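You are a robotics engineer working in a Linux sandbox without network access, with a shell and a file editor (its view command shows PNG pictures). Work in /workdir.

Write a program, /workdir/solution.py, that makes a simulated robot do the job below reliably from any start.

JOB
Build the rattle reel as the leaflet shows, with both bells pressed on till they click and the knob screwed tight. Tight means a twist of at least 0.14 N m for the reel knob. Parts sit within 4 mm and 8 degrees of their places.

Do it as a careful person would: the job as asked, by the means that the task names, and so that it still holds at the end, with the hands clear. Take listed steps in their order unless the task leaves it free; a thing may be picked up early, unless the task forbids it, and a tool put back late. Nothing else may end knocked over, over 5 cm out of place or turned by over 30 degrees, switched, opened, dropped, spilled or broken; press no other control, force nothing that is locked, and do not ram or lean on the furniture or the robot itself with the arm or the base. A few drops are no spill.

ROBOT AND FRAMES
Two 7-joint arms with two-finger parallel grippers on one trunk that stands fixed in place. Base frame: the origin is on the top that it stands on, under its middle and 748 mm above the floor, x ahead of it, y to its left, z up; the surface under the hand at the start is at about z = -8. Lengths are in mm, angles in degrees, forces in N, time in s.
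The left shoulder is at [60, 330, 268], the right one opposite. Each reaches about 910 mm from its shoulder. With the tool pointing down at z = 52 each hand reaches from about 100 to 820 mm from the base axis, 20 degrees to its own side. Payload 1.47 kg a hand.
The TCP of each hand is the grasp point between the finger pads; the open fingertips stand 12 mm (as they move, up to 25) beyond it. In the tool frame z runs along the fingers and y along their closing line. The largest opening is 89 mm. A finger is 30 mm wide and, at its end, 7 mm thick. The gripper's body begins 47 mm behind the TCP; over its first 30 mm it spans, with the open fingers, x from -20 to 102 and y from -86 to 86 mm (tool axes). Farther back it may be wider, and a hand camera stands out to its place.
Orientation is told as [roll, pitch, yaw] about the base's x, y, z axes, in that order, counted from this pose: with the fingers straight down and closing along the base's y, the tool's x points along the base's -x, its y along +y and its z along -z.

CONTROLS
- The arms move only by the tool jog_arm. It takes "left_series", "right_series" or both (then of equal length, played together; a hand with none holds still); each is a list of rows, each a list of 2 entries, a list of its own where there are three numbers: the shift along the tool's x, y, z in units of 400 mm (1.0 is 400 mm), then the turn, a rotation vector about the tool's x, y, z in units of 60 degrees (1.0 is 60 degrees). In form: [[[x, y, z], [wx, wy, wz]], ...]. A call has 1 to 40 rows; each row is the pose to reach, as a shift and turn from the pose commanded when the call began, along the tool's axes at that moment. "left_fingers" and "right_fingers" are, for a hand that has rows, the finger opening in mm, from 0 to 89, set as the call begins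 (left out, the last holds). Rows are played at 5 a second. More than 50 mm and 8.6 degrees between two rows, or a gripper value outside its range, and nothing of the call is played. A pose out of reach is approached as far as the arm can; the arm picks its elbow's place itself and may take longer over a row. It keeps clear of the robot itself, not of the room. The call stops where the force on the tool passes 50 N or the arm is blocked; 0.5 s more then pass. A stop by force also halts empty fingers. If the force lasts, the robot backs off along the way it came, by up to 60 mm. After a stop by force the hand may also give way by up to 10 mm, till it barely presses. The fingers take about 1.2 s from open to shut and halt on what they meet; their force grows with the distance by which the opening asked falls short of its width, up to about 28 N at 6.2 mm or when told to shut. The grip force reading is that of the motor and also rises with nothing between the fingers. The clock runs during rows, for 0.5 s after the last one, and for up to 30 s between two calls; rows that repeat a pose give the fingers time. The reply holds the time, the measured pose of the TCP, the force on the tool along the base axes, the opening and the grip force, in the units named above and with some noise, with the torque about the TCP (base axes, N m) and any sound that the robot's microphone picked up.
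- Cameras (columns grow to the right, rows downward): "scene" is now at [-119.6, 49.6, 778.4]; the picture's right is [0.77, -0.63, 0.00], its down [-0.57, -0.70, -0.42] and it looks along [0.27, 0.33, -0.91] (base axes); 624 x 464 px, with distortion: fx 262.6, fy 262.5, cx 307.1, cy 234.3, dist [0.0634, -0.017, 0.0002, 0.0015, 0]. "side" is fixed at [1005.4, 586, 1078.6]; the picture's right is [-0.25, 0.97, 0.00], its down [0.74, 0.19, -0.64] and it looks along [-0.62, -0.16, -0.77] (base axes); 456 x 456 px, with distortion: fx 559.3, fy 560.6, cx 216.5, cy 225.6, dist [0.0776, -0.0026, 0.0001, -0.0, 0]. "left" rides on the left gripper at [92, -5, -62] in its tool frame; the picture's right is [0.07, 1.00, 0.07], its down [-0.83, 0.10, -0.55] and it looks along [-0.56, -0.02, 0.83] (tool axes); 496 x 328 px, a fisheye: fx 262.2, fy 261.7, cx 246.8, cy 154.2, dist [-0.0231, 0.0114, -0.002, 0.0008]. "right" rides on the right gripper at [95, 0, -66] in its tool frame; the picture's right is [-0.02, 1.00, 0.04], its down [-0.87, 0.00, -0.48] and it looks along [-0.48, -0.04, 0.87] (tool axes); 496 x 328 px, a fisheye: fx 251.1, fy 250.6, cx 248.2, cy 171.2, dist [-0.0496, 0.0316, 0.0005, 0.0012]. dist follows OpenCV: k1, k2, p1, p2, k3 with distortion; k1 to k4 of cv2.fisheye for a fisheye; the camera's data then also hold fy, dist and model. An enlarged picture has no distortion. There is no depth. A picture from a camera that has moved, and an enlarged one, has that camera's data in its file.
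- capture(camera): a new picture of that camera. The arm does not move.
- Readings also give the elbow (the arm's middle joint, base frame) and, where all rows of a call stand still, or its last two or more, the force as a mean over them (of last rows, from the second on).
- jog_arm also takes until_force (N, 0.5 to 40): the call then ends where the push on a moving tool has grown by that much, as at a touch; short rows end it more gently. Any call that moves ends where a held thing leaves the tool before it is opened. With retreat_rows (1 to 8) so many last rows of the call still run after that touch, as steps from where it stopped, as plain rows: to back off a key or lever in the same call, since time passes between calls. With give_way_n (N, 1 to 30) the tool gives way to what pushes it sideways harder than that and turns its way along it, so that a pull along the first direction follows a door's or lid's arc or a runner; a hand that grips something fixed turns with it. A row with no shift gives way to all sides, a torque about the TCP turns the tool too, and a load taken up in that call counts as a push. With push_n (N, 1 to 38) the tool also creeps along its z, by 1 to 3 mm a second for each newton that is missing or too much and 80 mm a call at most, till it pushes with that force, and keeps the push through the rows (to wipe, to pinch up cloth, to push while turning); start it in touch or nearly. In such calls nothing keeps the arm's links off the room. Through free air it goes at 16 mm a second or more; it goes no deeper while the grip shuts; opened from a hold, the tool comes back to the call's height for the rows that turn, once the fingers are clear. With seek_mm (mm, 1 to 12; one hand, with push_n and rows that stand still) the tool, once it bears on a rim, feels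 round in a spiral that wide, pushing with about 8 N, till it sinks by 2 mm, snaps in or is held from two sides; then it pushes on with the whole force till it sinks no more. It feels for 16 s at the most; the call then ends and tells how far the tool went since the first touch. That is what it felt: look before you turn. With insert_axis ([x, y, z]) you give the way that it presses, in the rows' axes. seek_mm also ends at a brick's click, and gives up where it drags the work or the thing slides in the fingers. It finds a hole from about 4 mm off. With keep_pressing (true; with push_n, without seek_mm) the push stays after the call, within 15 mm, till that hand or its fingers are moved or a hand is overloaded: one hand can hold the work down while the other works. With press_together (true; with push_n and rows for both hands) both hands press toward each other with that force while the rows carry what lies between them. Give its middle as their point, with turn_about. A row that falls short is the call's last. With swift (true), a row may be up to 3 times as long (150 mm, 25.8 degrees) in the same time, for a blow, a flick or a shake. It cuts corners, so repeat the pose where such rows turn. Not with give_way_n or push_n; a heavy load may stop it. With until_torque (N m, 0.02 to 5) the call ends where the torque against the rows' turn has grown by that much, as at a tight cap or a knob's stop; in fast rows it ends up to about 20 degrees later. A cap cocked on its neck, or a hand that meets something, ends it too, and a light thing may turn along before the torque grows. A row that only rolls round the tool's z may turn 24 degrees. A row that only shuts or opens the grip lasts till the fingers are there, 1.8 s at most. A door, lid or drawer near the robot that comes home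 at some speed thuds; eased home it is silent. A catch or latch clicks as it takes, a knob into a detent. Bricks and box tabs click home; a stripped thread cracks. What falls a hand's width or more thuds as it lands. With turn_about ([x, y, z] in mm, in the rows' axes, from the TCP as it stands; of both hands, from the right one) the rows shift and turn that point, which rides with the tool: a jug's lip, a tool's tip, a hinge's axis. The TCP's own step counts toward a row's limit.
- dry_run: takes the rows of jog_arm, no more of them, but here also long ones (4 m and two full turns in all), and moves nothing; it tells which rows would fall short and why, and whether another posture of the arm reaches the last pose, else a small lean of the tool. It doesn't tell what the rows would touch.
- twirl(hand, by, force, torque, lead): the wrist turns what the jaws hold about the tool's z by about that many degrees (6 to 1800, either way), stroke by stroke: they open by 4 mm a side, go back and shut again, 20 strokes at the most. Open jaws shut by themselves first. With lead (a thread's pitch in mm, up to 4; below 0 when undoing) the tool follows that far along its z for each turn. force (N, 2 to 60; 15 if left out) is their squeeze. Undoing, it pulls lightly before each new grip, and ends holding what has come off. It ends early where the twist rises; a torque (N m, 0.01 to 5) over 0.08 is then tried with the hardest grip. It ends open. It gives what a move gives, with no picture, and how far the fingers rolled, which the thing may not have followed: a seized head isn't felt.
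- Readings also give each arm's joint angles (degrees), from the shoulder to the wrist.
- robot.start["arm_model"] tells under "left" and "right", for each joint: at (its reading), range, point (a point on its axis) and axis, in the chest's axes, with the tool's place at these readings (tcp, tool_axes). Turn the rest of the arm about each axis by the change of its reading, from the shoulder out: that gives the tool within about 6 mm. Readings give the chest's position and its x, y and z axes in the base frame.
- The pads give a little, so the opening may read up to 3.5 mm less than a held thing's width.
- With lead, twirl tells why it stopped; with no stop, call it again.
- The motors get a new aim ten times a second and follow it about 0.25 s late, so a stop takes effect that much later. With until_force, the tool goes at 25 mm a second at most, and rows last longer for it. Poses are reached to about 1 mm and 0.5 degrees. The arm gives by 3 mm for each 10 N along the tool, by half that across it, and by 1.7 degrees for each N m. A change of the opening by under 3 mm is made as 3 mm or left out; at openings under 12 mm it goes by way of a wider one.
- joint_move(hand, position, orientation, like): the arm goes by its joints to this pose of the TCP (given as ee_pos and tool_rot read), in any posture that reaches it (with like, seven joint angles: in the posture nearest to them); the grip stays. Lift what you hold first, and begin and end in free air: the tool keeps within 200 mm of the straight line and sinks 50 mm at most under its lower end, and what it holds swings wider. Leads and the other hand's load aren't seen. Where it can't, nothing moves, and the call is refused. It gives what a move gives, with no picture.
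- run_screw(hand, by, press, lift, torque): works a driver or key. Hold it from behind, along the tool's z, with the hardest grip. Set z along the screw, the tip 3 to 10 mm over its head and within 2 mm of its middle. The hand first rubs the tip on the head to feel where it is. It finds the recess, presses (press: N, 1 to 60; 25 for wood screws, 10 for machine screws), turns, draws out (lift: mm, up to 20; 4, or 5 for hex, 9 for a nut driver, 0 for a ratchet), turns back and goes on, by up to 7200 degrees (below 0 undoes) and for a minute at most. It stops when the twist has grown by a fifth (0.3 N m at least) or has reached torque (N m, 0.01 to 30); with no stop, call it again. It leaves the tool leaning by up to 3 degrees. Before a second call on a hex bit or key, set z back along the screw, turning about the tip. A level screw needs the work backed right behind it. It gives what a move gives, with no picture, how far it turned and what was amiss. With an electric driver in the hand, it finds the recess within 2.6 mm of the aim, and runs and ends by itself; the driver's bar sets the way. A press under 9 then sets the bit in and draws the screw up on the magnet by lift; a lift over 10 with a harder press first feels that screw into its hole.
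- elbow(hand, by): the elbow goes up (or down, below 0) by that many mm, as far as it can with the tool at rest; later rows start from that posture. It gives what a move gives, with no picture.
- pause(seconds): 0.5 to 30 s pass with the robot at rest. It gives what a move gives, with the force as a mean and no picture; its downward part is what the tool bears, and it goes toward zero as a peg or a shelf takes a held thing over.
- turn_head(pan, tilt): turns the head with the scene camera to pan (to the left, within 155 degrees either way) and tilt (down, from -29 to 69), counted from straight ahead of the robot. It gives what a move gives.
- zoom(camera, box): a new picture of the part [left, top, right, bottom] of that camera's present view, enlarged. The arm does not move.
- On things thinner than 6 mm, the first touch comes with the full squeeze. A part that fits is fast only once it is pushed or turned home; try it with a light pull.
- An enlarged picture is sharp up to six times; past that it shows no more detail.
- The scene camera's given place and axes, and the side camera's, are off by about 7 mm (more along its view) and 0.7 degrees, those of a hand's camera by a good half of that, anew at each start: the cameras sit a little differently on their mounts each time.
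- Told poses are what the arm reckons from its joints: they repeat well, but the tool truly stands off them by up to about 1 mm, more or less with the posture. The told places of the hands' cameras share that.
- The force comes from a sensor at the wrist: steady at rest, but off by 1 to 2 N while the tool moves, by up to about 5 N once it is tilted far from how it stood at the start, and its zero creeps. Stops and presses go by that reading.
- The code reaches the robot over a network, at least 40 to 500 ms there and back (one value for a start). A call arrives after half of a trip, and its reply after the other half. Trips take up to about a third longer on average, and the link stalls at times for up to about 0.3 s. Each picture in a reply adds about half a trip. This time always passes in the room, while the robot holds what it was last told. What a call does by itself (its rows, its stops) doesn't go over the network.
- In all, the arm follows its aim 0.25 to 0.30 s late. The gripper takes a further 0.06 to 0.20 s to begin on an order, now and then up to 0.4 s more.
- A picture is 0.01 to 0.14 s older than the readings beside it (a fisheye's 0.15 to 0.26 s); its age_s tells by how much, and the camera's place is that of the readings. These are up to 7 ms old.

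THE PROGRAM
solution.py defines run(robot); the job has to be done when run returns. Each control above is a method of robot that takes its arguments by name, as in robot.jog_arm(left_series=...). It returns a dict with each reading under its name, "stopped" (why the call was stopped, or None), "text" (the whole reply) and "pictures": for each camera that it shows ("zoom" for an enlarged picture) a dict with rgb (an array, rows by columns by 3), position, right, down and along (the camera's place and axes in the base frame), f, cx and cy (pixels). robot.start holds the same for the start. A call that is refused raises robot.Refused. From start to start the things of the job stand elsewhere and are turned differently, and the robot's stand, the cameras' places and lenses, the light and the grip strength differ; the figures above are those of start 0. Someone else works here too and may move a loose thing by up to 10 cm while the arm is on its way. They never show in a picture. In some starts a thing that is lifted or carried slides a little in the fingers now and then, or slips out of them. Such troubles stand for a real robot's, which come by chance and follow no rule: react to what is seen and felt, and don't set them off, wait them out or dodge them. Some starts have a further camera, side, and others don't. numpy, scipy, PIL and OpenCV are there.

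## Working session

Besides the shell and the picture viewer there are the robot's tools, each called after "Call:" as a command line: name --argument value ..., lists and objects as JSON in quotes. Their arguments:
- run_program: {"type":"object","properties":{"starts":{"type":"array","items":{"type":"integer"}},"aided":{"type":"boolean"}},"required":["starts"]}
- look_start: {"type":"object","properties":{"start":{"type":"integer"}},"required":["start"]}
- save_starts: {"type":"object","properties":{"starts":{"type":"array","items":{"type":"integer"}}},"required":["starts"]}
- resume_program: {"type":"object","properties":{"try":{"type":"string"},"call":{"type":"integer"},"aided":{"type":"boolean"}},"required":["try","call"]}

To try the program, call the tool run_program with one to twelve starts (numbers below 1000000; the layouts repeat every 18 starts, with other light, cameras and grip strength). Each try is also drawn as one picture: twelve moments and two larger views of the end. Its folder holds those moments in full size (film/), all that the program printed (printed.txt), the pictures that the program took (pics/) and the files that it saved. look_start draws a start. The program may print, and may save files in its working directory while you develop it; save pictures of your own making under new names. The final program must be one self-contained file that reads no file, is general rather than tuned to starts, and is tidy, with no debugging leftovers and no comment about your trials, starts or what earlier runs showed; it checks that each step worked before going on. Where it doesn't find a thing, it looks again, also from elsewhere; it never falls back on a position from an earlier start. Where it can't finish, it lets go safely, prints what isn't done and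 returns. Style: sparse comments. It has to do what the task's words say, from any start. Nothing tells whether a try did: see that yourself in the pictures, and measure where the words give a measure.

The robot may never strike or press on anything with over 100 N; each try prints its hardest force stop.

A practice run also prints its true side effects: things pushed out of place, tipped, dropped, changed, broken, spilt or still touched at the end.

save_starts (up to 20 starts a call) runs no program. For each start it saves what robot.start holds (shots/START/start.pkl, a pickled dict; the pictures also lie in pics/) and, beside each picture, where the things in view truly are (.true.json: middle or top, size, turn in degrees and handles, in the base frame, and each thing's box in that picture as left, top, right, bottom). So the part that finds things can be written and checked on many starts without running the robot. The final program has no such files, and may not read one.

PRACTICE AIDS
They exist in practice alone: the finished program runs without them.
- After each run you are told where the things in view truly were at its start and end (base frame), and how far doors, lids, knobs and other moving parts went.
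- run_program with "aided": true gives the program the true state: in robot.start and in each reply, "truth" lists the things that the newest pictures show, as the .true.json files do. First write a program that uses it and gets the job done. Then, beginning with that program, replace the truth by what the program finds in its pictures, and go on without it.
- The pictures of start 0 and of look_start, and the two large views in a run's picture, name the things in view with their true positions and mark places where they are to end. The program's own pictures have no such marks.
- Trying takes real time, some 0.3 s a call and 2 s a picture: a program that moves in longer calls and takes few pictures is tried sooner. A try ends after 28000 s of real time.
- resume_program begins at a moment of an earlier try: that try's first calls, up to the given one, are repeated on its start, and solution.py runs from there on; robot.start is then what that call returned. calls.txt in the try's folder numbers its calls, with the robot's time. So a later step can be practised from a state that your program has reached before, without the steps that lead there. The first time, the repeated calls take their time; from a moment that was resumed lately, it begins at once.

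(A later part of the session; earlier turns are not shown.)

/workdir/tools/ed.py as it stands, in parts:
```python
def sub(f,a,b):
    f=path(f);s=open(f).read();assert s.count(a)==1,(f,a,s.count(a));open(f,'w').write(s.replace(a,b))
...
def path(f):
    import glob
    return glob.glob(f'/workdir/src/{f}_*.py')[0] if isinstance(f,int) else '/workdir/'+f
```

```bash
cd /workdir && cat src/70_sight.py
```

```text
# ---------------------------------------------------------------- keeping track of the parts

TILTS = {PLATE: [0], SPACER: [0, 90], PEGGED: [0], BELL: [94, 0, 75], RUNG: [0, 90], COVER: [0], KNOB: [0, 56, 90, 180]}
CELL = 6

# For calibrating: points of the plate, and views of it (distance, the tool's lean, angles off the tool's axis).
MARKS = np.array([screw[:3] for screw in SCREWS] + [(0, 0, 120)], float)
PLATE_VIEWS = [(370, 20, 0, 25), (300, 0, 32, 15), (300, 10, -32, 15), (250, 0, 0, 25), (300, 45, 0, 40), (300, -15, 0, 15)]


class Sight:
    def __init__(self, rig):
        self.rig, self.room = rig, rig.room
        self.growth, self.scene_error = 0.035, np.zeros(3)
        self.scouted, self.mirages, self.stands = [], [], []
        self.cells = np.full((MAP_SIZE[1] // CELL, MAP_SIZE[0] // CELL), np.nan)
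        rows, columns = np.indices(self.cells.shape) * CELL + CELL / 2
        self.places = np.dstack([columns, -rows]) + MAP_CORNER

    def loose(self, shape):
        return sorted((p for p in self.room.parts if p.shape is shape and not p.fitted), key=lambda p: -p.merit)

    def fitted(self, *shapes):
        return [p for p in self.room.parts if p.fitted and p.shape in (shapes or KIT)]

    @property
    def plate(self):
        return (self.fitted(PLATE) or self.loose(PLATE))[0]

    def survey(self):
        """Looks over the whole table from the head, with the arms out of the way."""
        for hand in self.rig.hands:
            hand.park()
        lens = self.rig.robot.start['pictures']['scene']
        extent = np.tile(lens['rgb'].shape[1::-1], 2)
        views = []
        for box in [(-9, -9, 9, 9)] + [(x, y, x + 0.86, y + 0.64) for x in (-0.82, -0.04) for y in (-0.68, -0.12)]:
            box = np.clip(np.tile([lens['cx'], lens['cy']], 2) + lens['f'] * np.array(box), 0, extent)
            picture = self.rig.call('zoom', camera='scene', box=[int(a) for a in box])['pictures']['zoom']
            views.append(View(picture, camera_pose(picture) + self.scene_error))
            self.rig.mask(views[-1], 22)
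        self.room.leaflets = find_leaflets(views[0], self.room.table) or self.room.leaflets
        self.scan(views)

    def scan(self, views):
        room = self.room
        for view in views:
            for leaflet in room.leaflets:
                for y, z in itertools.product(range(-225, 225, 75), range(-5, 315, 80)):
                    view.cover(leaflet(leaflet_points([y, y + 75], [z, z + 80])))
        above = Overhead(views, room.table)
        seen = cv2.resize(above.open, self.cells.shape[::-1], interpolation=cv2.INTER_AREA) > 0.99
        for part in self.fitted():
            above.cover(part.pose(np.vstack([part.shape.hull(8), Z * (part.shape.height + 20)]) * room.size))
        shown = [p for p in room.parts if not p.fitted and above.shows(p.pose(p.shape.hull(15))) == 1]
        kinds = [(shape, tilt) for shape in KIT if len(self.fitted(shape)) < KIT[shape] for tilt in TILTS[shape]]
        found = above.parts(kinds, room.size, self.growth)
        for new in found:
            new.merit -= 0.15 * sum(self.same(new, mirage, 25) for mirage in self.mirages)
        found = [next((p for p in room.parts if p.merit == 1 and self.same(p, new, 10)), new) for new in found if new.merit > 0.4]
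        room.parts[:] = found + [p for p in room.parts if p.fitted or p not in shown and all(
            norm(room.middle(p) - room.middle(new)) > 30 for new in found)]
        clutter = above.clutter() * cv2.erode(above.open, round_kernel(4))
        self.cells[seen] = cv2.resize(clutter, self.cells.shape[::-1], interpolation=cv2.INTER_AREA)[seen]
        self.index_clutter()

    def same(self, a, b, within):
        return a.shape is b.shape and norm(self.room.middle(a) - self.room.middle(b)) < within

    def index_clutter(self):
        spots = self.places[self.cells > 0.25]
        self.room.clutter = cKDTree(spots) if len(spots) else None

    def viewpoints(self, hand, point, distances, leans, aside=0, inward=25, unlike=()):
        """Costs and postures from which the hand's camera sees the point at these angles off the tool's axis."""
        ray = turn(Y * -inward) @ turn(X * aside) @ Z
        tracks = [[Pose(point - R @ (hand.camera.p + distance * ray), R)] for distance in distances
                  for R in (leaning(yaw, lean) for lean in leans for yaw in range(0, 360, 20))]
        cost, q = hand.appraise(tracks, hand.opening)
        for old in unlike:
            cost += [2.5 * np.exp(-(wrap(tool.yaw - old.yaw) / 60) ** 2) for tool, in tracks]
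        return cost + np.repeat(np.arange(len(tracks) // 18), 18) / 2, q

    def approach(self, point, distances, unlike=()):
        """Takes the handier camera to look down on the point."""
        return self.rig.send(lambda hand: self.viewpoints(hand, point, distances, (20, 0, 45), unlike=unlike))[0]

    def scout(self, point):
        """Looks over the table round the point from a hand."""
        self.scouted.append(point)
        with contextlib.suppress(Trouble):
            hand = self.approach(self.room.spot(point), (430, 360))
            views = [hand.look(self.room.spot(point) + side * hand.pose.R[:, 1], 235) for side in (-130, 130)]
            for view in views:
                self.rig.mask(view, 12)
            self.scan(views)

    def unexplored(self, point, radius):
        """Whether some of the free table round the point has been in no picture yet."""
        spots = self.places[np.isnan(self.cells) & (norm(self.places - point[:2]) < radius)]
        return self.free(spots, 25).sum() > 30 and all(norm(point - old) > 120 for old in self.scouted)

    def free(self, spots, spare):
        """Which of these places the robot and the leaflets leave free."""
        P = np.insert(spots, 2, self.room.table + 5, -1)
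        return np.min([spots[..., 0] + 30, *self.room.distances(P, self.room.parts)], 0) > spare

    def need(self, shape):
        """The loose parts of this shape; hunts for them all over the table if none is known."""
        tried = []
        while not self.loose(shape):
            if len(tried) == 7:
                raise Trouble(f'no {shape.name} is to be seen')
            centre = np.mean([p.pose.p[:2] for p in self.room.parts] + [[300, 0]], 0)
            hope = (0.1 + np.isnan(self.cells)) * np.exp(-(norm(self.places - centre) / 500) ** 2) * self.free(self.places, 0)
            for place in tried:
                hope *= 1 - np.exp(-(norm(self.places - place) / 200) ** 2)
            tried.append(self.places.reshape(-1, 2)[blur(hope, 60 / CELL).argmax()])
            self.scout(self.room.spot(tried[-1]))
            if len(tried) == 3 and not self.loose(shape):
                self.survey()
            if len(tried) == 4 and self.fitted():
                self.search_reel(shape)
        return self.loose(shape)[:KIT[shape] - len(self.fitted(shape))]

    def search_reel(self, shape):
        """Looks from all sides for a part that has fallen on the reel, on the plate or right beside it."""
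        middle, tools = self.plate.pose(30 * Z), []
        while len(tools) < 3 and sum(p.shape is shape and p.merit > 0.62 for p in self.room.parts) < KIT[shape]:
            view = self.approach(middle, (320, 380), tools).look(middle, 140)
            tools.append(view.tool)
            for part in self.fitted(shape):
                view.cover(part.pose(shape.hull(2) * self.room.size))
            stray = Part(shape, self.plate.pose)
            if self.locate(view, stray, 120, 0.45):
                self.room.parts.append(stray)

    def dismiss(self, part):
        self.room.parts.remove(part)
        self.mirages.append(part)
        self.scout(part.pose.p)
        if any(norm(part.pose.p - plate.pose.p) < 170 for plate in self.fitted(PLATE)):
            self.search_reel(part.shape)
        raise Trouble(f'the {part.shape.name} is not where it seemed to be')

    def confirm(self, part):
        try:
            hand = self.approach(self.room.middle(part), (230, 320))
        except Trouble:
            self.dismiss(part)
        else:
            self.inspect(hand, part)

    def inspect(self, hand, part):
        """Measures a loose part in a close-up; looks round the place if it isn't there."""
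        view = hand.look(self.room.middle(part), max(part.shape.radius, part.shape.height / 2) + 26)
        if not self.locate(view, part, 22, 0.42):
            self.dismiss(part)

    def locate(self, view, part, reach, least):
        """Finds how the part lies, within `reach` of where it was thought to be; tells whether it did."""
        room, shape, size = self.room, part.shape, self.room.size
        middle, rough = room.middle(part), [part.pose]
        ray = middle - view.camera.p
        others = [(p.shape, p.pose) for p in self.fitted() if norm(p.pose.p - middle) < 130]
        for floor, tilt in itertools.product(room.floors(middle, reach), TILTS[shape]):
            spot = np.r_[(middle + ray * (floor - room.foot(part)) / ray[2])[:2], floor]
            found = view.search(shape, shape.rests(tilt, spot, size), size, reach, step=1.2 + reach / 200)[:4]
            rough += [pose for _, pose in found if floor in room.floors(pose(shape.middle), 3)]
        fits = []
        for pose in rough:
            turns = range(-8, 9, 2) if shape.period or pose.tilt % 180 else [0]
            poses = [pose.turned(turn(Z * yaw), pose(shape.middle)) for yaw in turns]
            fits.append(Fit(shape, view, view.search(shape, poses, size, 2.1, step=0.7)[0][1], size, FLAT, others=others))
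        best = max(fits, key=lambda fit: fit.score - 0.08 * (fit.pose.tilt > 135))
        propped = Fit(shape, view, best.pose, size, [3, 3, 2, 12, 12, 8], 4, others=others)
        if propped.score > best.score + 0.15 and angle(propped.pose.axis, best.pose.axis) > 5:
            best = propped
        if best.score < least or not looks_like(shape, view, best.pose, size):
            return False
        part.pose, part.merit = view.best_quarter(shape, best.pose, size) if shape is PEGGED else best.pose, 1.0
        self.stands.append(part.pose.p)
        room.parts[:] = [p for p in room.parts if p is part or p.fitted or norm(room.middle(p) - room.middle(part)) > 18]
        return True

    def find_plate(self, view, guess, reach, yaws=(0,)):
        room = self.room
        sizes = room.size + self.growth * np.array([-1.3, -0.2, 0.9]) if self.growth else [room.size]
        poses = [guess @ Pose(R=turn(Z * yaw)) for yaw in yaws]
        tries = [(*view.search(PLATE, poses, size, reach, self.on_plate(guess), 2 + reach / 100)[0], size) for size in sizes]
        _, pose, size = max(tries, key=lambda t: t[0])
        for span in (6, 1.5):
            fit = Fit(PLATE, view, pose, size, [5, 5, 8, 1, 1, 3], span, others=self.on_plate(pose))
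            pose = fit.pose
        return fit

    def level(self, pose):
        return Pose(self.room.spot(pose.p), turn(Z * pose.yaw))

    def secure_plate(self):
        """Finds the plate from a hand, at first and whenever it has been moved."""
        plate = (self.fitted(PLATE) or self.need(PLATE))[0]
        hand = self.approach(plate.pose(30 * Z), (430, 360))
        view = hand.look(plate.pose(30 * Z), 220)
        fit = self.find_plate(view, plate.pose, 32, range(-6, 7, 3))
        if fit.score < 0.4:
            fit = self.find_plate(view, plate.pose, 120, range(-60, 61, 4))
        if fit.score < 0.4 and len(self.fitted()) < 2:
            self.dismiss(plate)
        if fit.score < 0.4:
            self.lose_plate()
        if hand.calibrated:
            self.move_plate(self.level(fit.pose))
        else:
            self.calibrate(hand, self.level(fit.pose))

    def calibrate(self, hand, guess):
        """Finds how the hand's camera sits, the kit's size and the table's height, from views of the plate."""
        room, eye, sightings = self.room, hand.camera.p, []
        for distance, lean, aside, inward in PLATE_VIEWS:
            cost, q = self.viewpoints(hand, guess(30 * Z), (distance, distance + 50), (lean, lean / 2 + 10), aside, inward,
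                                      [tool for tool, _ in sightings[-2:]])
            if hand.visit(cost + hand.effort(q), q) is not None:
                view = hand.look(guess(30 * Z), 125)
                fit = self.find_plate(view, guess, 24)
                if fit.score > 0.35:
                    sightings.append((view.tool, (view.tool.inv(fit.pose(MARKS * fit.size)) - eye) / fit.size))
        if len(sightings) < 4:
            self.lose_plate()
        spread = np.array([4, 4, 5, 0.5, 0.5, 0.5, 9, 9, 0.7 + 240 * self.growth, 0.1, 0.1, 3, self.growth])

        def unpack(x):
            x = x * spread
            return Pose(eye + x[:3], turn(x[3:6])), guess @ Pose(x[6:9], turn(x[9:12])), room.size + x[12]

        def misses(x):
            camera, plate, size = unpack(x)
            return np.r_[np.ravel([(tool @ camera)(rays * size) - plate(MARKS * size) for tool, rays in sightings]) / 0.6, x]

        rough = least_squares(misses, np.zeros(13), loss='soft_l1', f_scale=2)
        solution = least_squares(misses, rough.x, loss='cauchy', f_scale=3)
        if (abs(solution.fun[:-13]).reshape(len(sightings), -1).max(1) < 5).sum() < 4:
            self.lose_plate()
        camera, plate, size = unpack(solution.x)
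        if self.growth:
            self.correct(plate.p - self.plate.pose.p)
            room.table, room.size, self.growth = plate.p[2], size, 0.0
        self.stands.append(plate.p)
        hand.mount, hand.calibrated = camera @ Pose(-eye), True
        self.move_plate(plate)

    def correct(self, error):
        """Shifts what the head has seen by the error that it made on the plate."""
        error = error if norm(error[:2]) < 32 else error * Z
        self.scene_error, self.places = error, self.places + error[:2]
        self.room.leaflets = [leaflet + error for leaflet in self.room.leaflets]
        for part in self.room.parts:
            part.pose += error
        self.index_clutter()

    def on_plate(self, pose):
        """What has been fitted, as it would stand with the plate in this pose."""
        return [(p.shape, pose @ self.plate.pose.inv @ p.pose) for p in self.fitted() if p.shape is not PLATE]

    def move_plate(self, pose):
        plate, change = self.plate, pose @ self.plate.pose.inv
        plate.fitted, plate.merit = True, 1.0
        for part in self.fitted():
            part.pose = change @ part.pose

    def lose_plate(self):
        self.plate.merit = 0.9
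        raise Trouble('the plate is not where it was')

    def watch_reel(self, hand):
        """Measures the plate and the turn of the reel on it."""
        room, plate = self.room, self.plate
        view = hand.look(plate.pose(45 * Z), 105)
        if hand.load:
            view.cover((view.tool @ hand.grip)(hand.load.shape.hull(3) * room.size))
        _, pose = view.search(PLATE, [self.level(plate.pose)], room.size, 9, self.on_plate(plate.pose))[0]
        fit = Fit(PLATE, view, pose, room.size, [3, 3, 0.7, 0.2, 0.2, 3], 4, others=self.on_plate(pose))
        if fit.score < 0.35:
            self.lose_plate()
        self.move_plate(fit.pose)
        if turning := self.fitted(PEGGED, BELL, RUNG, COVER):
            disc = self.fitted(PEGGED)[0].pose
            reel = joined([(p.shape, disc.inv @ p.pose) for p in turning], room.size)
            seat = plate.pose @ Pose(Z * SEAT[PEGGED] * room.size, turn(Z * (disc.yaw - plate.pose.yaw)))
            poses = [seat @ Pose(R=turn(Z * yaw)) for yaw in range(-44, 45, 4)]
            tries = [seat] + [pose for _, pose in view.search(reel, poses, room.size, 0)[:2]]
            fits = [Fit(reel, view, pose, room.size, [0.5, 0.5, 0.3, 0.5, 0.5, 3], others=[(PLATE, plate.pose)]) for pose in tries]
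            best = max(fits, key=lambda f: f.score + 0.02 * (f is fits[0]))
            if best.score > 0.4:
                change = view.best_quarter(reel, best.pose, room.size, [(PLATE, plate.pose)]) @ disc.inv
                for part in turning:
                    part.pose = change @ part.pose
        return view

    def watch_load(self, hand):
        """Measures the part in the fingers, and takes note if it has slid since the last look."""
        size, shape = self.room.size, hand.load.shape
        view = hand.look((hand.pose @ hand.grip)(shape.middle), max(shape.radius, shape.height / 2) + 14)
        before, axes = view.tool @ (hand.shown or hand.grip), view.tool.R
        pads = view.tool(Z * (finger_tip(hand.opening) - 8))
        tries = [before] + [before + axes @ shift for shift in (3 * Z, 6 * Z, -3 * Z, 4 * X, -4 * X)]
        tries += [before.turned(turn(axes[:, 1] * lean), pads) for lean in (-16, -8, 8, 16)]
        tries += [before @ Pose(R=turn(Z * yaw)) for yaw in range(-28, 29, 4) if shape.period]
        fits = [Fit(shape, view, pose, size, [3, 0.5, 3, 0.7, 4, 2], 2, axes=axes) for pose in tries]
        best = max(fits, key=lambda fit: fit.score + 0.04 * (fit is fits[0]))
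        moved = norm(view.project(best.pose(best.points * size)) - view.project(before(best.points * size)))
        if best.score > 0.45:
            if np.percentile(moved, 90) / view.pixels_per_mm(pads) > (1.2 if hand.shown else 2.5):
                hand.grip, hand.shown = view.tool.inv @ best.pose @ before.inv @ view.tool @ hand.grip, None
            hand.shown = hand.shown or view.tool.inv @ best.pose

    def check_seat(self, part, hand=None):
        """Makes sure that a part sits where it was fitted, from other sides if in doubt."""
        tools = []
        while len(tools) < 3:
            view = self.watch_reel(hand or self.approach(self.room.middle(part), (260, 320), tools))
            others = [(p.shape, p.pose) for p in self.fitted() if p is not part]
            fit = Fit(part.shape, view, part.pose, self.room.size, [0.5, 0.5, 3, 1, 1, 1], 3, others=others)
            if fit.score > 0.4 and abs(fit.pose.p[2] - part.pose.p[2]) < 3.5:
                part.merit = 1.0
                return
            hand, tools = None, tools + [view.tool]
        self.dismiss(part)
```

```bash
cd /workdir && cat src/80_job.py src/90_run.py
```

```text
# ---------------------------------------------------------------- planning a move

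FINGER_HALF, GAPE = 15.3, 9

# Holds on an upright part: the tool's lean, the height on the part's axis of the fingertips' edge, and the
# axis's place along that edge. A leaning tool lets the axle pass the palm.
HOLDS = {SPACER: [(38, 3.6, -12), (0, 2, 0)], PEGGED: [(38, 16, -11), (0, 15, 0)], BELL: [(0, 9, 0)],
         RUNG: [(0, 28, 0)], COVER: [(0, 12, 0)], KNOB: [(0, 7, 0)], PLATE: [(0, 96, 0), (20, 102, -4)]}

# The height at which a part first meets what it goes onto, and how far back and up the hand stays to see that.
ENTRY = {SPACER: 126.3, PEGGED: 126.3, BELL: 48, RUNG: 52, COVER: 126.3, KNOB: 126.3}
STAND_OFF = {PLATE: (30, 0), SPACER: (50, 25), PEGGED: (110, 30), BELL: (0, 15), RUNG: (0, 15), COVER: (70, 90), KNOB: (10, 40)}


class Plan:
    """Which hand takes which part, and how. With `places` the part is to be laid at one of them, else fitted."""

    def __init__(self, cost=np.inf, hand=None, part=None, hold=None, posture=None):
        self.cost, self.hand, self.part, self.hold, self.posture, self.places = cost, hand, part, hold, posture, None


def cheapest(plans):
    return min(plans, key=lambda plan: plan.cost, default=Plan())


class Planner:
    def __init__(self, sight):
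        self.sight, self.room = sight, sight.room

    def tip(self, shape):
        return finger_tip(WIDTH[shape] * self.room.size)

    def raised(self, tool, shape, floor):
        """The tool, lifted if need be so that the fingertips clear the floor or the disc."""
        floor += 0.7 + 10 * (shape in (PEGGED, COVER))
        return tool + Z * max(0, floor - min(tool([x, 0, self.tip(shape)])[2] for x in (-FINGER_HALF, FINGER_HALF)))

    def fit_holds(self, shape):
        """Tool poses in the frame of an upright part."""
        return [Pose(Z * height * self.room.size - R @ [across, 0, self.tip(shape)], R)
                for lean, height, across in HOLDS[shape] for R in (leaning(yaw, lean) for yaw in range(0, 360, 15))]

    def stand_holds(self, part):
        """Holds that lean one way, so that the part turns toward upright as they come to lean the other way."""
        holds, point = [], part.pose(Z * self.room.size * WAIST[part.shape])
        tilt, yaws = (90, range(0, 360, 30)) if part.pose.tilt > 135 else (part.pose.tilt, [heading(part.pose.axis)])
        for lean, yaw in itertools.product(tilt * np.array([0.6, 0.53, 0.68, -0.32, -0.38, -0.45]), yaws):
            across = np.sign(lean) * min(10, (point[2] - self.room.foot(part) - 1) / abs(np.sin(np.radians(lean))) - FINGER_HALF)
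            R = leaning(yaw + 180 * (lean > 0), lean)
            holds.append(part.pose.inv @ Pose(point - R @ [across, 0, self.tip(part.shape)], R))
        return holds

    def shunt_holds(self, part):
        """Holds that will do for shifting the part as it lies."""
        point, floor = part.pose(Z * self.room.size * WAIST[part.shape]), self.room.foot(part)
        yaws = range(0, 360, 20) if part.pose.tilt < 45 else heading(part.pose.axis) + np.arange(0, 360, 90)
        return [part.pose.inv @ self.raised(Pose(point - R[:, 2] * (self.tip(part.shape) - 8), R), part.shape, floor)
                for R in (leaning(yaw, lean) for lean in (0, 28, -25) for yaw in yaws)]

    def seats(self, shape):
        """The free places for a part of this shape, each in every way round that fits."""
        size, sight = self.room.size, self.sight
        base = sight.plate.pose
        if shape in (BELL, RUNG, COVER):
            base = sight.fitted(PEGGED)[0].pose @ Pose(-Z * SEAT[PEGGED] * size)
        places = [base @ Pose(np.array([x, y, SEAT[shape]]) * size) for x, y in {BELL: STUDS, RUNG: PEGS}.get(shape, [(0, 0)])]
        if shape is COVER:
            places = [sight.plate.pose @ Pose(Z * SEAT[COVER] * size)]
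        return [Pose(place.p, turn(Z * (base.yaw + yaw))) for place in places for yaw in range(0, 360, shape.period or 15)
                if all(norm(place.p - part.pose.p) > 10 for part in sight.fitted(shape))]

    def bare_spots(self, part, count):
        """Roomy places near the part and the middle, between things that are known to stand on the table."""
        room, sight = self.room, self.sight
        bare = cv2.distanceTransform(np.uint8(sight.cells < 0.25), cv2.DIST_L2, 3).clip(0, 99) * CELL
        spots = np.insert(sight.places, 2, room.table + 5, -1)[::3, ::3].reshape(-1, 3)
        gap = np.min([bare[::3, ::3].ravel(), *room.distances(spots, [part])], 0) - max(part.shape.radius, 30)
        worth = np.minimum(gap, 70) - norm(spots - part.pose.p) / 12 - norm(spots - [330, 0, 0]) / 6
        corners = room.feet + sight.stands + [leaflet([x, 0, 0]) for leaflet in room.leaflets[:1] for x in (-150, 150)]
        worth[(gap < 10) | (Delaunay(np.array(corners)[:, :2]).find_simplex(spots[:, :2]) < 0)], chosen = -np.inf, []
        while len(chosen) < count and worth.max() > -np.inf:
            chosen.append(room.spot(spots[worth.argmax()]))
            worth[norm(spots - chosen[-1]) < 90] = -np.inf
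        return [room.spot(room.middle(part))] + chosen

    def pick_track(self, part, hold):
        tool = part.pose @ hold
        return [tool + 75 * Z, tool + 35 * Z, tool]

    def lay_track(self, shape, place, hold):
        tool = self.raised(place @ hold, shape, self.room.table)
        return [tool + 75 * Z, tool + 35 * Z, tool]

    def fit_track(self, shape, seat, hold):
        """Where the tool looks from, where it stands over the seat, and where it lets go."""
        tool, top = seat @ hold, self.sight.plate.pose(Z * PLATE.height * self.room.size)
        over = tool + Z * (top[2] - seat.p[2])
        back, up = STAND_OFF[shape]
        if shape in (SPACER, PEGGED) and hold.axis[2] < -0.95:
            tool += Z * max(0, top[2] - tool.p[2] - 44)
        return [over + (up * Z - back * compass(tool.yaw)), over + 10 * Z, tool]

    def rate_places(self, hand, part, places, holds, track):
        """Costs and first postures, by hold and place."""
        tracks = [track(part.shape, place, hold) for hold in holds for place in places]
        keys = np.array([np.r_[t[0].p, t[-1].p, 50 * t[0].R.ravel()] for t in tracks]).round()
        _, first, again = np.unique(keys + 0.0, axis=0, return_index=True, return_inverse=True)
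        cost, q = hand.appraise([tracks[i] for i in first], self.room.width(part.shape, holds[0]) + GAPE, skip=[part])
        fall = [t[-1].p[2] - (place @ hold).p[2] for t, (hold, place) in zip(tracks, itertools.product(holds, places))]
        again = again.reshape(len(holds), -1)
        return cost[again] + 0.2 * np.reshape(fall, again.shape), q[again]

    def plan(self, part, holds, places, track, extra=0):
        plans, widths = [], [self.room.width(part.shape, hold) for hold in holds]
        for hand, width in itertools.product(self.sight.rig.hands, set(widths)):
            alike = [hold for hold, w in zip(holds, widths) if w == width]
            cost, q = hand.appraise([self.pick_track(part, hold) for hold in alike], width + GAPE)
            usable = np.flatnonzero(cost < np.inf)
            if len(usable):
                then, ends = self.rate_places(hand, part, places, [alike[i] for i in usable], track)
                cost[usable] += hand.effort(q[usable]) + (then + extra + hand.effort(ends, q[usable, None])).min(1)
                best = cost.argmin()
                plans.append(Plan(cost[best] + 2 * (width != widths[0]), hand, part, alike[best], q[best]))
        return cheapest(plans)

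    def plan_fit(self, part):
        return self.plan(part, self.fit_holds(part.shape), self.seats(part.shape), self.fit_track)

    def awkwardness(self, shapes):
        """The cost of the hardest free seat for these shapes."""
        worst = 0
        for shape in shapes:
            seats = self.seats(shape)
            cost = [self.rate_places(hand, Part(shape, Pose()), seats, self.fit_holds(shape), self.fit_track)[0]
                    for hand in self.sight.rig.hands]
            worst = max(worst, np.min(cost, (0, 1)).reshape(-1, 360 // (shape.period or 15)).min(1).max())
        return worst

    def better_stand(self, shapes, now):
        """A small shift of the plate over bare table that makes these seats easier, if there is one."""
        room, sight = self.room, self.sight
        stands, options = sight.plate.pose, [(now - 2, None)]
        board = stands((grid(1, 0.2) + Z / 2) * PLATE.board * room.size)
        for shift in 42 * compass(np.arange(0, 360, 30)):
            if all(gap.min() > 10 for gap in room.distances(board + shift, sight.fitted())):
                sight.move_plate(stands + shift)
                options.append((self.awkwardness(shapes), shift))
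        sight.move_plate(stands)
        return min(options, key=lambda option: option[0])[1]

    def plan_stand(self, part):
        spot = self.room.spot(self.room.middle(part))
        return self.plan(part, self.stand_holds(part), every_way(Pose(spot)), self.lay_track)

    def plan_move(self, part, holds, tilt):
        """Lays the part at this tilt where the next move comes easy."""
        lies, places, outlook = part.pose, [], []
        for spot in self.bare_spots(part, 4):
            for part.pose in part.shape.rests(tilt, spot, self.room.size)[::3] if tilt else [Pose(spot)]:
                ways = [part.pose] if tilt else every_way(part.pose)
                places += ways
                outlook += [(self.plan_stand(part).cost + 6) if tilt else self.plan_fit(part).cost] * len(ways)
        part.pose = lies
        plan = self.plan(part, holds, places, self.lay_track, np.add(outlook, 4))
        plan.places = dict(zip(places, outlook))
        return plan


def resting_tilt(part):
    return min(TILTS[part.shape], key=lambda tilt: abs(tilt - part.pose.tilt))


def every_way(pose):
    return [pose @ Pose(R=turn(Z * yaw)) for yaw in range(0, 360, 20)]


# ---------------------------------------------------------------- the job

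EASY = 11
PITCH, TIGHT = 1.25, 0.22


class Job:
    def __init__(self, robot):
        self.rig = Rig(robot)
        self.room, self.sight = self.rig.room, Sight(self.rig)
        self.planner = Planner(self.sight)
        self.clear, self.made_room = {hand: 400 for hand in self.rig.hands}, False

    def rise(self, hand):
        """Goes straight up to where the hand last was clear of things."""
        if hand in self.clear:
            hand.shift(Z * max(0, self.clear.pop(hand) - hand.aim.p[2]), 30)

    def pick(self, plan):
        hand, part = plan.hand, plan.part
        planned = part.pose @ plan.hold
        hand.travel(plan.posture)
        hand.shunned.append(plan.posture)
        hand.fingers(self.room.width(part.shape, plan.hold) + GAPE)
        self.sight.inspect(hand, part)
        if part.pose.tilt < 45:
            turns = [part.pose @ Pose(R=turn(Z * yaw)) for yaw in range(0, 360, part.shape.period or 1)]
            part.pose = min(turns, key=lambda pose: abs(wrap((pose @ plan.hold).yaw - planned.yaw)))
        high, _, tool = self.planner.pick_track(part, plan.hold)
        if norm(rotvec(tool.R @ planned.R.T)) > 12 or hand.appraise([[tool]], hand.opening)[0][0] == np.inf:
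            raise Trouble(f'the {part.shape.name} lies otherwise than it seemed')
        self.clear[hand] = high.p[2]
        if not hand.lower(tool):
            raise Trouble(f'the fingers met something at the {part.shape.name}')
        hand.fingers(0)
        hand.load, hand.grip, hand.shown = part, hand.pose.inv @ part.pose, None
        hand.grip += -Y * hand.grip(Z * WAIST[part.shape])[1]
        hand.check_load()
        hand.shunned.pop()
        self.sight.watch_load(hand)
        self.rise(hand)

    def carry(self, hand, places, track, extra=0):
        """Takes the load toward the handiest place; returns which."""
        (cost,), (q,) = self.planner.rate_places(hand, hand.load, places, [hand.grip.inv], track)
        best = hand.visit(cost + hand.effort(q) + np.minimum(extra, 50), q)
        if best is None:
            raise NoWay(f'the {hand.load.shape.name} cannot be brought there')
        self.clear[hand] = hand.pose.p[2]
        return best

    def release(self, hand, part, place):
        hand.load, part.pose = None, place
        hand.fingers(self.room.width(part.shape, hand.grip.inv) + GAPE - 1)

    def lay(self, hand, places):
        part = hand.load
        place = list(places)[self.carry(hand, list(places), self.planner.lay_track, list(places.values()))]
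        self.sight.watch_load(hand)
        tool = self.planner.lay_track(part.shape, place, hand.grip.inv)[-1]
        if hand.lower(tool + 6 * Z, 3):
            hand.line(tool + -1.5 * Z, 1.5, until_force=4)
        self.release(hand, part, place)
        self.rise(hand)

    def fit(self, hand):
        part, shape, sight, planner = hand.load, hand.load.shape, self.sight, self.planner
        self.carry(hand, planner.seats(shape), planner.fit_track)
        clicks = self.rig.clicks
        for _ in range(3):
            if shape is KNOB:
                self.unwind(hand)
            sight.watch_load(hand)
            sight.watch_reel(hand)
            held = hand.pose @ hand.grip
            seat = min(planner.seats(shape), key=lambda s: norm((s.p - held.p)[:2]) + abs(wrap(s.yaw - held.yaw)))
            entry = seat + Z * (ENTRY[shape] - SEAT[shape]) * self.room.size
            look, over, tool = planner.fit_track(shape, seat, hand.grip.inv)
            hand.line(over)
            with contextlib.suppress(Slipped):
                hand.lower(entry @ hand.grip.inv + 3 * Z, 0.35)
                if not (self.start_thread(hand) if shape is KNOB else self.slide(hand, tool)):
                    self.withdraw(hand, over, look)
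                    continue
            self.release(hand, part, entry if shape is KNOB else seat)
            part.fitted, part.merit = True, 0.9
            part.fast |= shape is BELL and self.rig.clicks > clicks or shape is COVER and abs(self.askew()) < 3
            self.withdraw(hand, over, look)
            hand.shunned.clear()
            return sight.check_seat(part, hand)
        raise Trouble(f'the {shape.name} does not go on')

    def withdraw(self, hand, over, look):
        hand.shift(Z * (over.p[2] - hand.aim.p[2]), 14)
        hand.line(Pose(look.p, hand.aim.R) if norm(rotvec(look.R @ hand.aim.R.T)) > 100 else look)

    def slide(self, hand, tool):
        """Lowers the load to its seat, feeling for the hole where it catches; tells whether it got there."""
        def left():
            return hand.pose.p[2] - tool.p[2]

        for depth, step, short in ((8, 2, -1), (200, 6, 14), (16, 2, -1)):
            by = min(depth, left() - short)
            if by > 1.5 and left() > 2.5 and not hand.shift(-Z * by, step, until_force=6) and left() > 3:
                stuck = left()
                hand.jog([hand.aim] * 2, push_n=8, seek_mm=3, insert_axis=(-Z @ hand.aim.R).tolist())
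                if left() > stuck - 2:
                    break
        return left() < 3.5

    def reach_over(self, part, opening):
        """Brings an empty hand over a fitted part; returns the hand and its track."""
        planner, sight = self.planner, self.sight
        seat = Pose(part.pose.p, turn(Z * part.pose.yaw))
        tracks = [planner.fit_track(part.shape, seat, hold) for hold in planner.fit_holds(part.shape)]
        hand, which = self.rig.send(lambda h: h.appraise(tracks, opening, [part]))
        if not hand.calibrated:
            sight.calibrate(hand, sight.level(sight.plate.pose))
            return self.reach_over(part, opening)
        self.clear[hand] = hand.pose.p[2]
        sight.watch_reel(hand)
        look, over, tool = (pose + (part.pose.p - seat.p) for pose in tracks[which])
        hand.line(over, fingers=opening)
        return hand, look, over, tool

    def make_room(self, shape):
        """Where the seats are hard to get at, lifts the plate a little by its axle and sets it down aside."""
        sight, now = self.sight, self.planner.awkwardness([shape])
        if now < (np.inf if self.made_room else EASY / 2):
            return False
        shift = self.planner.better_stand(self.missing() if sight.fitted(PEGGED) else [shape], now)
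        if shift is None:
            return False
        self.made_room = True
        hand, look, over, tool = self.reach_over(sight.plate, WIDTH[PLATE] + 2 * GAPE)
        if hand.lower(tool):
            hand.fingers(0)
            for by in (5 * Z, shift, -5 * Z):
                hand.shift(by, 4)
            sight.move_plate(sight.plate.pose + shift)
            hand.fingers(WIDTH[PLATE] + 2 * GAPE)
        self.withdraw(hand, over, look + shift)
        sight.watch_reel(hand)
        return True

    def fasten(self, part):
        """Presses a bell home, turns the cover square, or screws the knob tight."""
        hand, look, over, tool = self.reach_over(part, 0 if part.shape is BELL else WIDTH[part.shape] + GAPE)
        part.fast = {BELL: self.press, COVER: self.true_up, KNOB: self.screw}[part.shape](hand, part, tool)
        part.merit = 0.9
        self.withdraw(hand, over, look)
        self.sight.check_seat(part, hand)
        if not part.fast:
            raise Trouble(f'the {part.shape.name} is not home yet')

    def press(self, hand, bell, tool):
        """Presses with the shut fingertips; tells whether it clicked."""
        top, clicks = Pose(bell.pose(Z * (BELL.height * self.room.size + finger_tip(0))), tool.R), self.rig.clicks
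        if hand.lower(top + 8 * Z):
            hand.shift(-11 * Z, 2, until_force=4)
        for _ in range(30):
            if self.rig.clicks > clicks or hand.push > 41 or abs(hand.pose.p[2] - top.p[2] + 2) > 6:
                break
            hand.shift(hand.bear(45, top.p))
        hand.relax()
        return self.rig.clicks > clicks

    def askew(self):
        return wrap(self.sight.fitted(PEGGED)[0].pose.yaw - self.sight.plate.pose.yaw, 180)

    def true_up(self, hand, cover, tool):
        """Turns the reel by its cover so that it stands on the plate as in the leaflet."""
        if not hand.lower(tool):
            return False
        hand.fingers(0)
        arrived = hand.line(hand.aim.turned(turn(-Z * self.askew()), cover.pose.p))
        for part in self.sight.fitted(PEGGED, BELL, RUNG, COVER):
            part.pose = part.pose.turned(turn(Z * (hand.pose.yaw - tool.yaw)), cover.pose.p)
        hand.fingers(WIDTH[COVER] + GAPE)
        return arrived

    def roll(self, hand, degrees, step, shift=0, **options):
        """Turns the tool clockwise about the knob's axis, following its thread."""
        axis, rows = (hand.aim @ hand.grip).p, int(abs(degrees) / step) + 1
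        sink = Z * PITCH * max(0, degrees) / 360
        return hand.jog([hand.aim.turned(turn(-Z * degrees * k / rows), axis) + (shift * min(1, k / min(rows, 3)) - sink * k / rows)
                         for k in [*range(1, rows + 1), rows]], **options)

    def unwind(self, hand):
        self.roll(hand, -hand.roll_room(-1), 20)

    def follow(self, hand, push):
        """The shift that gives way sideways while it bears on the knob, so that the plate stays put."""
        return hand.bear(push, hand.pose.p + hand.force / 8)

    def stroke(self, hand, push):
        """Turns the knob as far as the wrist goes; tells whether it ran free."""
        for _ in range(2):
            hand.shift(self.follow(hand, push))
        room = hand.roll_room(1)
        return all(self.roll(hand, room / 4, 9, self.follow(hand, push), until_torque=0.12) for _ in range(4))

    def start_thread(self, hand):
        """Sets the knob on the axle and turns it; a light pull tells whether the thread has caught."""
        if hand.shift(-9 * Z, 1.5, until_force=4) and hand.push < 2:
            return False
        if not self.stroke(hand, 5):
            self.unwind(hand)
            return False
        for _ in range(4):
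            hand.shift(self.follow(hand, -3))
            if hand.push < -1.5:
                return True
        return False

    def screw(self, hand, knob, tool):
        """Turns the knob stroke by stroke; tells whether it came tight."""
        hand.grip = tool.inv @ knob.pose
        seat = Pose(self.sight.plate.pose(Z * SEAT[KNOB] * self.room.size))
        tool += Z * (seat.p[2] - knob.pose.p[2])
        for _ in range(14 if hand.lower(tool) else 0):
            self.unwind(hand)
            hand.shift(Z * (tool.p[2] - hand.pose.p[2]))
            hand.tare()
            hand.fingers(0)
            gripped = abs(hand.opening + 0.8 - WIDTH[KNOB] * self.room.size) < 3
            tight = gripped and not self.stroke(hand, 8) and self.tighten(hand)
            hand.relax()
            hand.fingers(WIDTH[KNOB] + GAPE)
            knob.pose = seat + Z * (not tight) * max(0, knob.pose.p[2] - seat.p[2] - 0.8 * PITCH)
            if tight or not gripped:
                return tight
        return False

    def tighten(self, hand):
        for _ in range(3):
            hand.shift(self.follow(hand, 9))
        for _ in range(14):
            self.roll(hand, 3, 2, self.follow(hand, 9))
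            if hand.twist > TIGHT:
                return True
        return False

    def choose(self, shape):
        """The next move for a part of this shape, or None if it had to look first."""
        sight, planner = self.sight, self.planner
        parts = sight.need(shape)
        upright = [p for p in parts if p.pose.tilt < 45]
        plan = cheapest(planner.plan_fit(p) for p in upright if p.merit == 1 or p.merit > 0.62 and shape is not BELL)
        if plan.cost > EASY:
            for part in parts:
                if part.merit < 1:
                    return sight.confirm(part)
            plan = cheapest([plan] + [planner.plan_move(p, planner.stand_holds(p), 90 * (p.pose.tilt > 135))
                                      for p in parts if p not in upright])
        if plan.cost > EASY * (1 + bool(plan.places)):
            plan = cheapest([plan] + [planner.plan_move(p, planner.shunt_holds(p), resting_tilt(p)) for p in parts])
        if plan.cost == np.inf:
            raise Trouble(f'no hand gets at the {shape.name}')
        return plan

    def advance(self, shape):
        """One look or one move toward fitting the next part of this shape."""
        sight = self.sight
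        if not sight.fitted(PLATE) or sight.plate.merit < 1:
            sight.secure_plate()
        elif sight.unexplored(sight.plate.pose.p, 200):
            sight.scout(sight.plate.pose.p)
        elif unchecked := [part for part in sight.fitted() if part.merit < 1]:
            sight.check_seat(unchecked[0])
        elif slack := [part for part in sight.fitted() if not part.fast]:
            self.fasten(slack[0])
        elif not self.make_room(shape) and (plan := self.choose(shape)):
            if sight.unexplored(plan.part.pose.p, 180 if plan.places else 110):
                sight.scout(plan.part.pose.p)
            elif not plan.hand.calibrated:
                sight.calibrate(plan.hand, sight.level(sight.plate.pose))
            else:
                self.pick(plan)
                self.lay(plan.hand, plan.places) if plan.places else self.fit(plan.hand)

    def free_hands(self):
        """Gets both hands clear of things and puts down what they hold."""
        for hand in self.rig.hands:
            if hand.shut and not hand.load:
                hand.fingers(min(89, hand.opening + 10))
            self.rise(hand)
            if part := hand.load:
                spots = self.planner.bare_spots(part, 4)
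                self.lay(hand, {place: i for i, spot in enumerate(spots) for place in every_way(Pose(spot))} | {part.pose: 9})

    def missing(self):
        return [shape for shape in SEAT if sum(p.fast and p.merit == 1 for p in self.sight.fitted(shape)) < KIT[shape]]

    def build(self):
        setbacks = 0
        for step in range(120):
            if not self.missing() or setbacks > 20:
                break
            try:
                self.free_hands()
                self.advance(self.missing()[0]) if step else self.sight.survey()
            except Trouble as trouble:
                print(f'Setback: {trouble}')
                setbacks += 1

    def finish(self):
        with contextlib.suppress(Trouble):
            self.free_hands()
        for hand in self.rig.hands:
            with contextlib.suppress(Trouble):
                hand.park()
        undone = ', '.join(shape.name for shape in self.missing())
        print(f'Not done: {undone}' if undone else 'The reel is built: both bells clicked and the knob is tight.')


def run(robot):
    job = Job(robot)
    try:
        job.build()
    finally:
        job.finish()
```

```bash
cd /workdir && cat exp/run2.py exp/devlog.py mk.sh build.sh tools/ed.py tools/f.sh tools/loc.py; free -m; nproc
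```

```text
def run(robot):
    import traceback
    job=Job(robot)
    try:job.build();job.finish()
    except Exception:say(traceback.format_exc());print('CRASH')
    say('END cpu',time.process_time(),'calls',job.rig.n);dump()
# ---- dev instrumentation
import pickle,time
np.set_printoptions(precision=2,suppress=True,linewidth=200)
LOG=[];OUT=open('out.txt','w');RIG=[None]
def say(*a):
    print(f"[{RIG[0].state['t']:.0f}]" if RIG[0] else '',*a,file=OUT,flush=True)
_call=Rig.call
def call(self,name,**k):
    RIG[0]=self
    try:r=_call(self,name,**k)
    except Trouble as e:say('REFUSED',e);raise
    self.n=getattr(self,'n',0)+1
    if self.n>1500:raise RuntimeError('too many calls')
    extra=[l for l in r['text'].split('\n') if not l.startswith(('t:','left','right','chest','head'))]
    if name not in('zoom','capture') and(extra or r['stopped']):
        h=k.get('hand') or('left' if 'left_series' in k else 'right')
        say(f'  #{self.n}',name,{a:b for a,b in k.items() if 'series' not in a and a not in('position','orientation','like','insert_axis')},' | '.join(e.split(';')[0].replace('the force on the tool changed by as much as was asked','touch') for e in extra)[:260],r[h+'_ee_pos'],'F',r[h+'_wrist_force'],'T',r[h+'_torque'])
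    return r
Rig.call=call
VIEWS=[];VF=open('views.pkl','wb')
class Rec:pass
def flush(n):
    for r in VIEWS[:len(VIEWS)-n]:
        if r.v is not None:
            v,r.v=r.v,None
            pickle.dump(dict(rgb=cv2.imencode('.jpg',v.rgb.astype(np.uint8),[1,96])[1],open=cv2.imencode('.png',np.uint8(v.open>0))[1],f=v.f,c=v.centre,cam=(v.camera.p,v.camera.R),tool=v.tool and(v.tool.p,v.tool.R),marks=r.marks,truth=r.truth),VF);VF.flush()
_vi=View.__init__
def vi(self,*a,**k):
    _vi(self,*a,**k);r=Rec();self.id=len(VIEWS);r.v=self;r.marks=self.marks=[];r.truth=RIG[0].state.get('truth')
    flush(0 if VIEWS and VIEWS[-1].marks else 5);VIEWS.append(r)
View.__init__=vi
def dump():
    import resource
    flush(0);say('MB',resource.getrusage(resource.RUSAGE_SELF).ru_maxrss//1024)
_fi=Fit.__init__
def fi(self,shape,v,pose,size,*a,**k):
    _fi(self,shape,v,pose,size,*a,**k)
    v.marks.append((shape.name,v.project(self.pose(self.points*self.size)).astype(np.float32),self.support.astype(np.float32),self.score,self.pose.p,self.pose.R,size,pose.p,pose.R))
Fit.__init__=fi
import builtins
def print(*a,**k):
    if 'file' not in k:say('>>>',*a)
    builtins.print(*a,**k)
def terr(shape,pose,R=np.eye(3)):
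    room=RIG[0].room;c=pose(Z*shape.height*room.size/2)
    T=[t for t in VIEWS[-1].truth or[] if NAMES.get(t['name']) is shape]
    if not T:return ''
    t=min(T,key=lambda t:norm(c-t['centre']))
    return f" ERR{((c-t['centre'])@R).round(1)} y{wrap(pose.yaw-t['yaw'],shape.period or 360) if shape.period or t['tilt']>45 else 0:.0f} t{t['tilt']}"
NAMES={'reel wall plate':PLATE,'axle spacer':SPACER,'pegged disc':PEGGED,'reel rung':RUNG,'cover disc':COVER,'sleigh bell':BELL,'reel knob':KNOB}
def from_truth(room,truth):
    for t in truth:
        c=np.array(t['centre'],float)
        if t['name']=='reel wall plate':room.size=t['size'][0]/170;room.table=t['foot_top_z'][0]
    for t in truth:
        c=np.array(t['centre'],float)
        if t['name'] in NAMES:
            s=NAMES[t['name']];R=turn(Z*t['yaw'])@turn(Y*t['tilt']);p=c-R[:,2]*s.height*room.size/2
            room.parts.append(Part(s,Pose(p,R)))
        if t['name']=='reel leaflet':
            room.leaflets.append(Pose(c*[1,1,0]+Z*room.table-compass(t['yaw']+90)*t['size'][1]/2,turn(Z*t['yaw'])))
def fmt(p):return f"{p.p.round(1)} yaw {p.yaw:.1f} tilt {angle(p.axis,Z):.1f}"
def wrapm(cls,name,before=None,after=None):
    f=getattr(cls,name,None)
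    if f is None:return
    def g(self,*a,**k):
        if before:before(self,*a,**k)
        r=f(self,*a,**k)
        if after:after(self,r,*a,**k)
        return r
    setattr(cls,name,g)
def lean_of(p):return round(float(np.degrees(np.arcsin(p.R[2,0]))))
wrapm(Sight,'scan',after=lambda s,r,v:say('scan v',v[0].id,'; '.join(f"{p.shape.name[:4]}{s.room.middle(p)[:2].round()}t{p.pose.tilt:.0f} {p.merit:.2f}" for p in s.room.parts if not p.fitted)))
sc=lambda v:' '.join(f'{n[:2]}%.2f'%max(m[3] for m in v.marks if m[0]==n) for n in dict.fromkeys(m[0] for m in v.marks))
wrapm(Sight,'inspect',before=lambda s,h,p,*a:setattr(s,'_b',s.room.middle(p)),after=lambda s,r,h,p,*a:say('inspect v',len(VIEWS)-1,p.shape.name,fmt(p.pose),'moved',(s.room.middle(p)-s._b)[:2].round(1),sc(VIEWS[-1]),terr(p.shape,p.pose)))
wrapm(Sight,'dismiss',before=lambda s,p:say('dismiss v',len(VIEWS)-1,p.shape.name,fmt(p.pose),sc(VIEWS[-1]),terr(p.shape,p.pose)))
wrapm(Sight,'lose_plate',before=lambda s:say('lose v',len(VIEWS)-1,[sc(v) for v in VIEWS[-6:]],terr(PLATE,s.plate.pose)))
wrapm(Sight,'calibrate',after=lambda s,r,h,g:say('calib',h.side,(h.mount(h.camera.p)-h.camera.p),rotvec(h.mount.R),'size %.4f table %.2f'%(s.room.size,s.room.table),fmt(s.plate.pose),'scene err',s.scene_error,terr(PLATE,s.plate.pose)))
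wrapm(Sight,'watch_reel',after=lambda s,r,h,*a:say('reel v',r.id,fmt(s.plate.pose),sc(r),terr(PLATE,s.plate.pose),*[terr(PEGGED,p.pose) for p in s.fitted(PEGGED)]))
def _is(s,r,p,*a):
    v=VIEWS[-1];m=v.marks[-1];say('seated v',len(VIEWS)-1,p.shape.name,'%.2f dz %.1f'%(m[3],m[4][2]-m[7][2]),terr(p.shape,p.pose))
wrapm(Sight,'check_seat',after=_is)
def _wl(s,r,h,*a):
    v=VIEWS[-1].v;m=max(v.marks,key=lambda m:m[3]);c=h.load.shape.middle;was=v.tool@s._g
    say('load v',v.id,h.load.shape.name[:4],'shift',((Pose(m[4],m[5])(c)-was(c))@v.tool.R).round(1),'turn',(rotvec(m[5]@was.R.T)@v.tool.R).round(1),'%.2f'%m[3],h.opening,'prior',terr(h.load.shape,was,v.tool.R),'now' if h.grip is s._g else 'CHANGED now',terr(h.load.shape,v.tool@h.grip,v.tool.R))
wrapm(Sight,'watch_load',before=lambda s,h,*a:setattr(s,'_g',h.grip),after=_wl)
wrapm(Job,'pick',before=lambda s,p:say('PICK',p.part.shape.name,'lay' if p.places else'fit',p.hand.side,'cost %.1f'%p.cost,'lean',lean_of(p.part.pose@p.hold),p.posture.round(),'call',s.rig.n))
wrapm(Job,'slide',after=lambda s,r,h,t,*a:say('slide',r,h.pose.p-t.p,'F',h.read('wrist_force'),'call',s.rig.n,h.joints.round()))
for _n in('press','screw','start_thread','stroke','true_up','tighten'):
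    wrapm(Job,_n,after=lambda s,r,h,*a,_n=_n,**k:say(_n,r,h.pose.p,'F',h.read('wrist_force'),'T',h.read('torque'),'call',s.rig.n))
def _jm(h,r,a,q):
    if abs(h.joints-q).max()>10:say('POSTURE',q.round(),h.joints.round())
wrapm(Hand,'joint_move',after=_jm)
wrapm(Job,'roll',after=lambda s,r,h,d,*a,**k:say(f'   roll {d:.0f} {r}',h.pose.p,'F',h.force,'tw %.2f q7 %.0f op %.1f'%(h.twist,h.joints[6],h.opening)))
#!/bin/bash
# dev build: libs + instrumentation + experiment
cd /workdir; cat src/[1-8]*.py > tools/lib.py; cat src/[1-8]*.py exp/devlog.py "$@" > solution.py; python -c "import ast;ast.parse(open('solution.py').read())"
#!/bin/bash
cd /workdir; cat src/[1-8]*.py > tools/lib.py; cat src/[1-8]*.py ${1:-src/90_run.py} > solution.py
def sub(f,a,b):
    f=path(f);s=open(f).read();assert s.count(a)==1,(f,a,s.count(a));open(f,'w').write(s.replace(a,b))
def between(f,a,b,new):
    f=path(f);s=open(f).read();i=s.index(a);j=s.index(b,i) if b else len(s);open(f,'w').write(s[:i]+new+s[j:])
def path(f):
    import glob
    return glob.glob(f'/workdir/src/{f}_*.py')[0] if isinstance(f,int) else '/workdir/'+f
#!/bin/bash
sed 's/\.0\b//g; s/\([0-9]\)\.\([] ]\)/\1\2/g; s/, /,/g; s/  */ /g; s/\[ /[/g; s/ \]/]/g; s/jog_arm //; s/stopped in row//; s/ hand):/)/; s/ y0 t0//g; s/ yaw -\?0 tilt 0//' | cut -c1-${1:-200}
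import os;os.environ['OMP_NUM_THREADS']=os.environ['OPENBLAS_NUM_THREADS']='1'
import sys;sys.path.insert(0,'/workdir/tools')
from vw import *
from data import *
import re,time
def one(r):
    V=load(r);out=[];rng=np.random.default_rng(0);txt=open(glob.glob(f'/workdir/runs/{r}/out.txt')[-1]).read()
    size,table=map(float,re.search(r'size (\S+) table (\S+)',txt).groups());t0=time.time()
    for i,name in re.findall(r'inspect v (\d+) (\w+)',txt):
        d=V[int(i)];sh=[s for s in KIT if s.name.startswith(name)][0];m=max(d['marks'],key=lambda m:m[3]);c=Pose(m[4],m[5])(sh.middle*size)
        t=min((t for t in d['truth'] if NAMES.get(t['name']) is sh),key=lambda t:norm(c-t['centre']))
        sg=Sight(Rig(FakeRobot(start(0))));sg.room.size,sg.room.table=size,table
        p=Part(sh,Pose(sg.room.spot(c+rng.uniform(-6,6,3))));v=toview(d);sc=[]
        _f=Fit.__init__
        def fi(self,*a,**k):_f(self,*a,**k);sc.append((self.score,round(self.pose.tilt)))
        Fit.__init__=fi;ok=sg.locate(v,p,22,.42);Fit.__init__=_f
        e=norm((sg.room.middle(p)-t['centre'])[:2]);y=abs(wrap(p.pose.yaw-t['yaw'],sh.period)) if sh.period else 0
        out.append(f"{name[:2]}{max(sc)[0]*100:.0f}/{max([s for s,k in sc if abs(k-t['tilt'])>12]+[0])*100:.0f}"+('' if ok and e<1.7 and y<2 and abs(p.pose.tilt-t['tilt'])<6 else f"!v{i},{ok},e{e:.1f},y{y:.0f},t{p.pose.tilt:.0f}/{t['tilt']}"))
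    print(r,'%.0fs'%(time.time()-t0),*out,flush=True)
from multiprocessing import Pool
with Pool(2) as P:P.map(one,sys.argv[1:],1)
               total        used        free      shared  buff/cache   available
Mem:            3984         300        3409          13         496        3684
Swap:              0           0           0
2
```

```bash
cd /workdir && python - <<'E'
import sys;sys.path.insert(0,'tools')
from ed import *
sub(70,"step=1.2 + reach / 200)[:4]","step=1.2 + reach / 200)[:8]")
E
./mk.sh exp/run2.py; timeout 500 python tools/loc.py 014_start17 014_start20 014_start11 014_start23 015_start29
```

```text
014_start20 9s sp87/28 pe80/0 be77/67 be50/50!v27,True,e3.4,y0,t75/94 be78/48 be60/36 be70/35 be60/36 ru84/39 ru80/48 ru78/38 ru83/35 co83/0 co69/0 kn60/42
014_start17 10s sp82/29 pe69/0 pe72/0 be77/59 be77/57 be75/55 be73/37 be44/34!v43,False,e5.2,y0,t0/94 be77/44 ru82/36 ru83/36 ru80/34 ru83/32 co73/0 kn55/37
014_start23 14s sp80/29 pe63/0 be73/61 be77/56 be66/50 be73/59 be69/36 be80/37 be73/63 be76/58 be67/38 be76/42 be70/40 ru76/27 ru75/36 ru75/25 ru74/33 co70/0 co73/0 co70/0 kn54/32
014_start11 15s sp80/33 pe70/0 be78/54 be80/59 be80/62 be67/37 be70/40 be71/36 be65/43 be65/39 be65/39 be63/39 be67/39 be63/40 be65/40 be67/38 be67/39 be66/38 be65/39 be64/37 be65/38
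015_start29 13s sp83/30 pe73/0 pe77/0 be74/46 be74/54 be83/59 be72/43 be78/44!v51,True,e1.8,y0,t94/94 be76/42 ru85/39 ru85/37 ru85/25 ru85/39 ru76/27 ru85/25 ru83/40 ru86/33 co76/0 kn68/36 kn64/40 kn63/40
```

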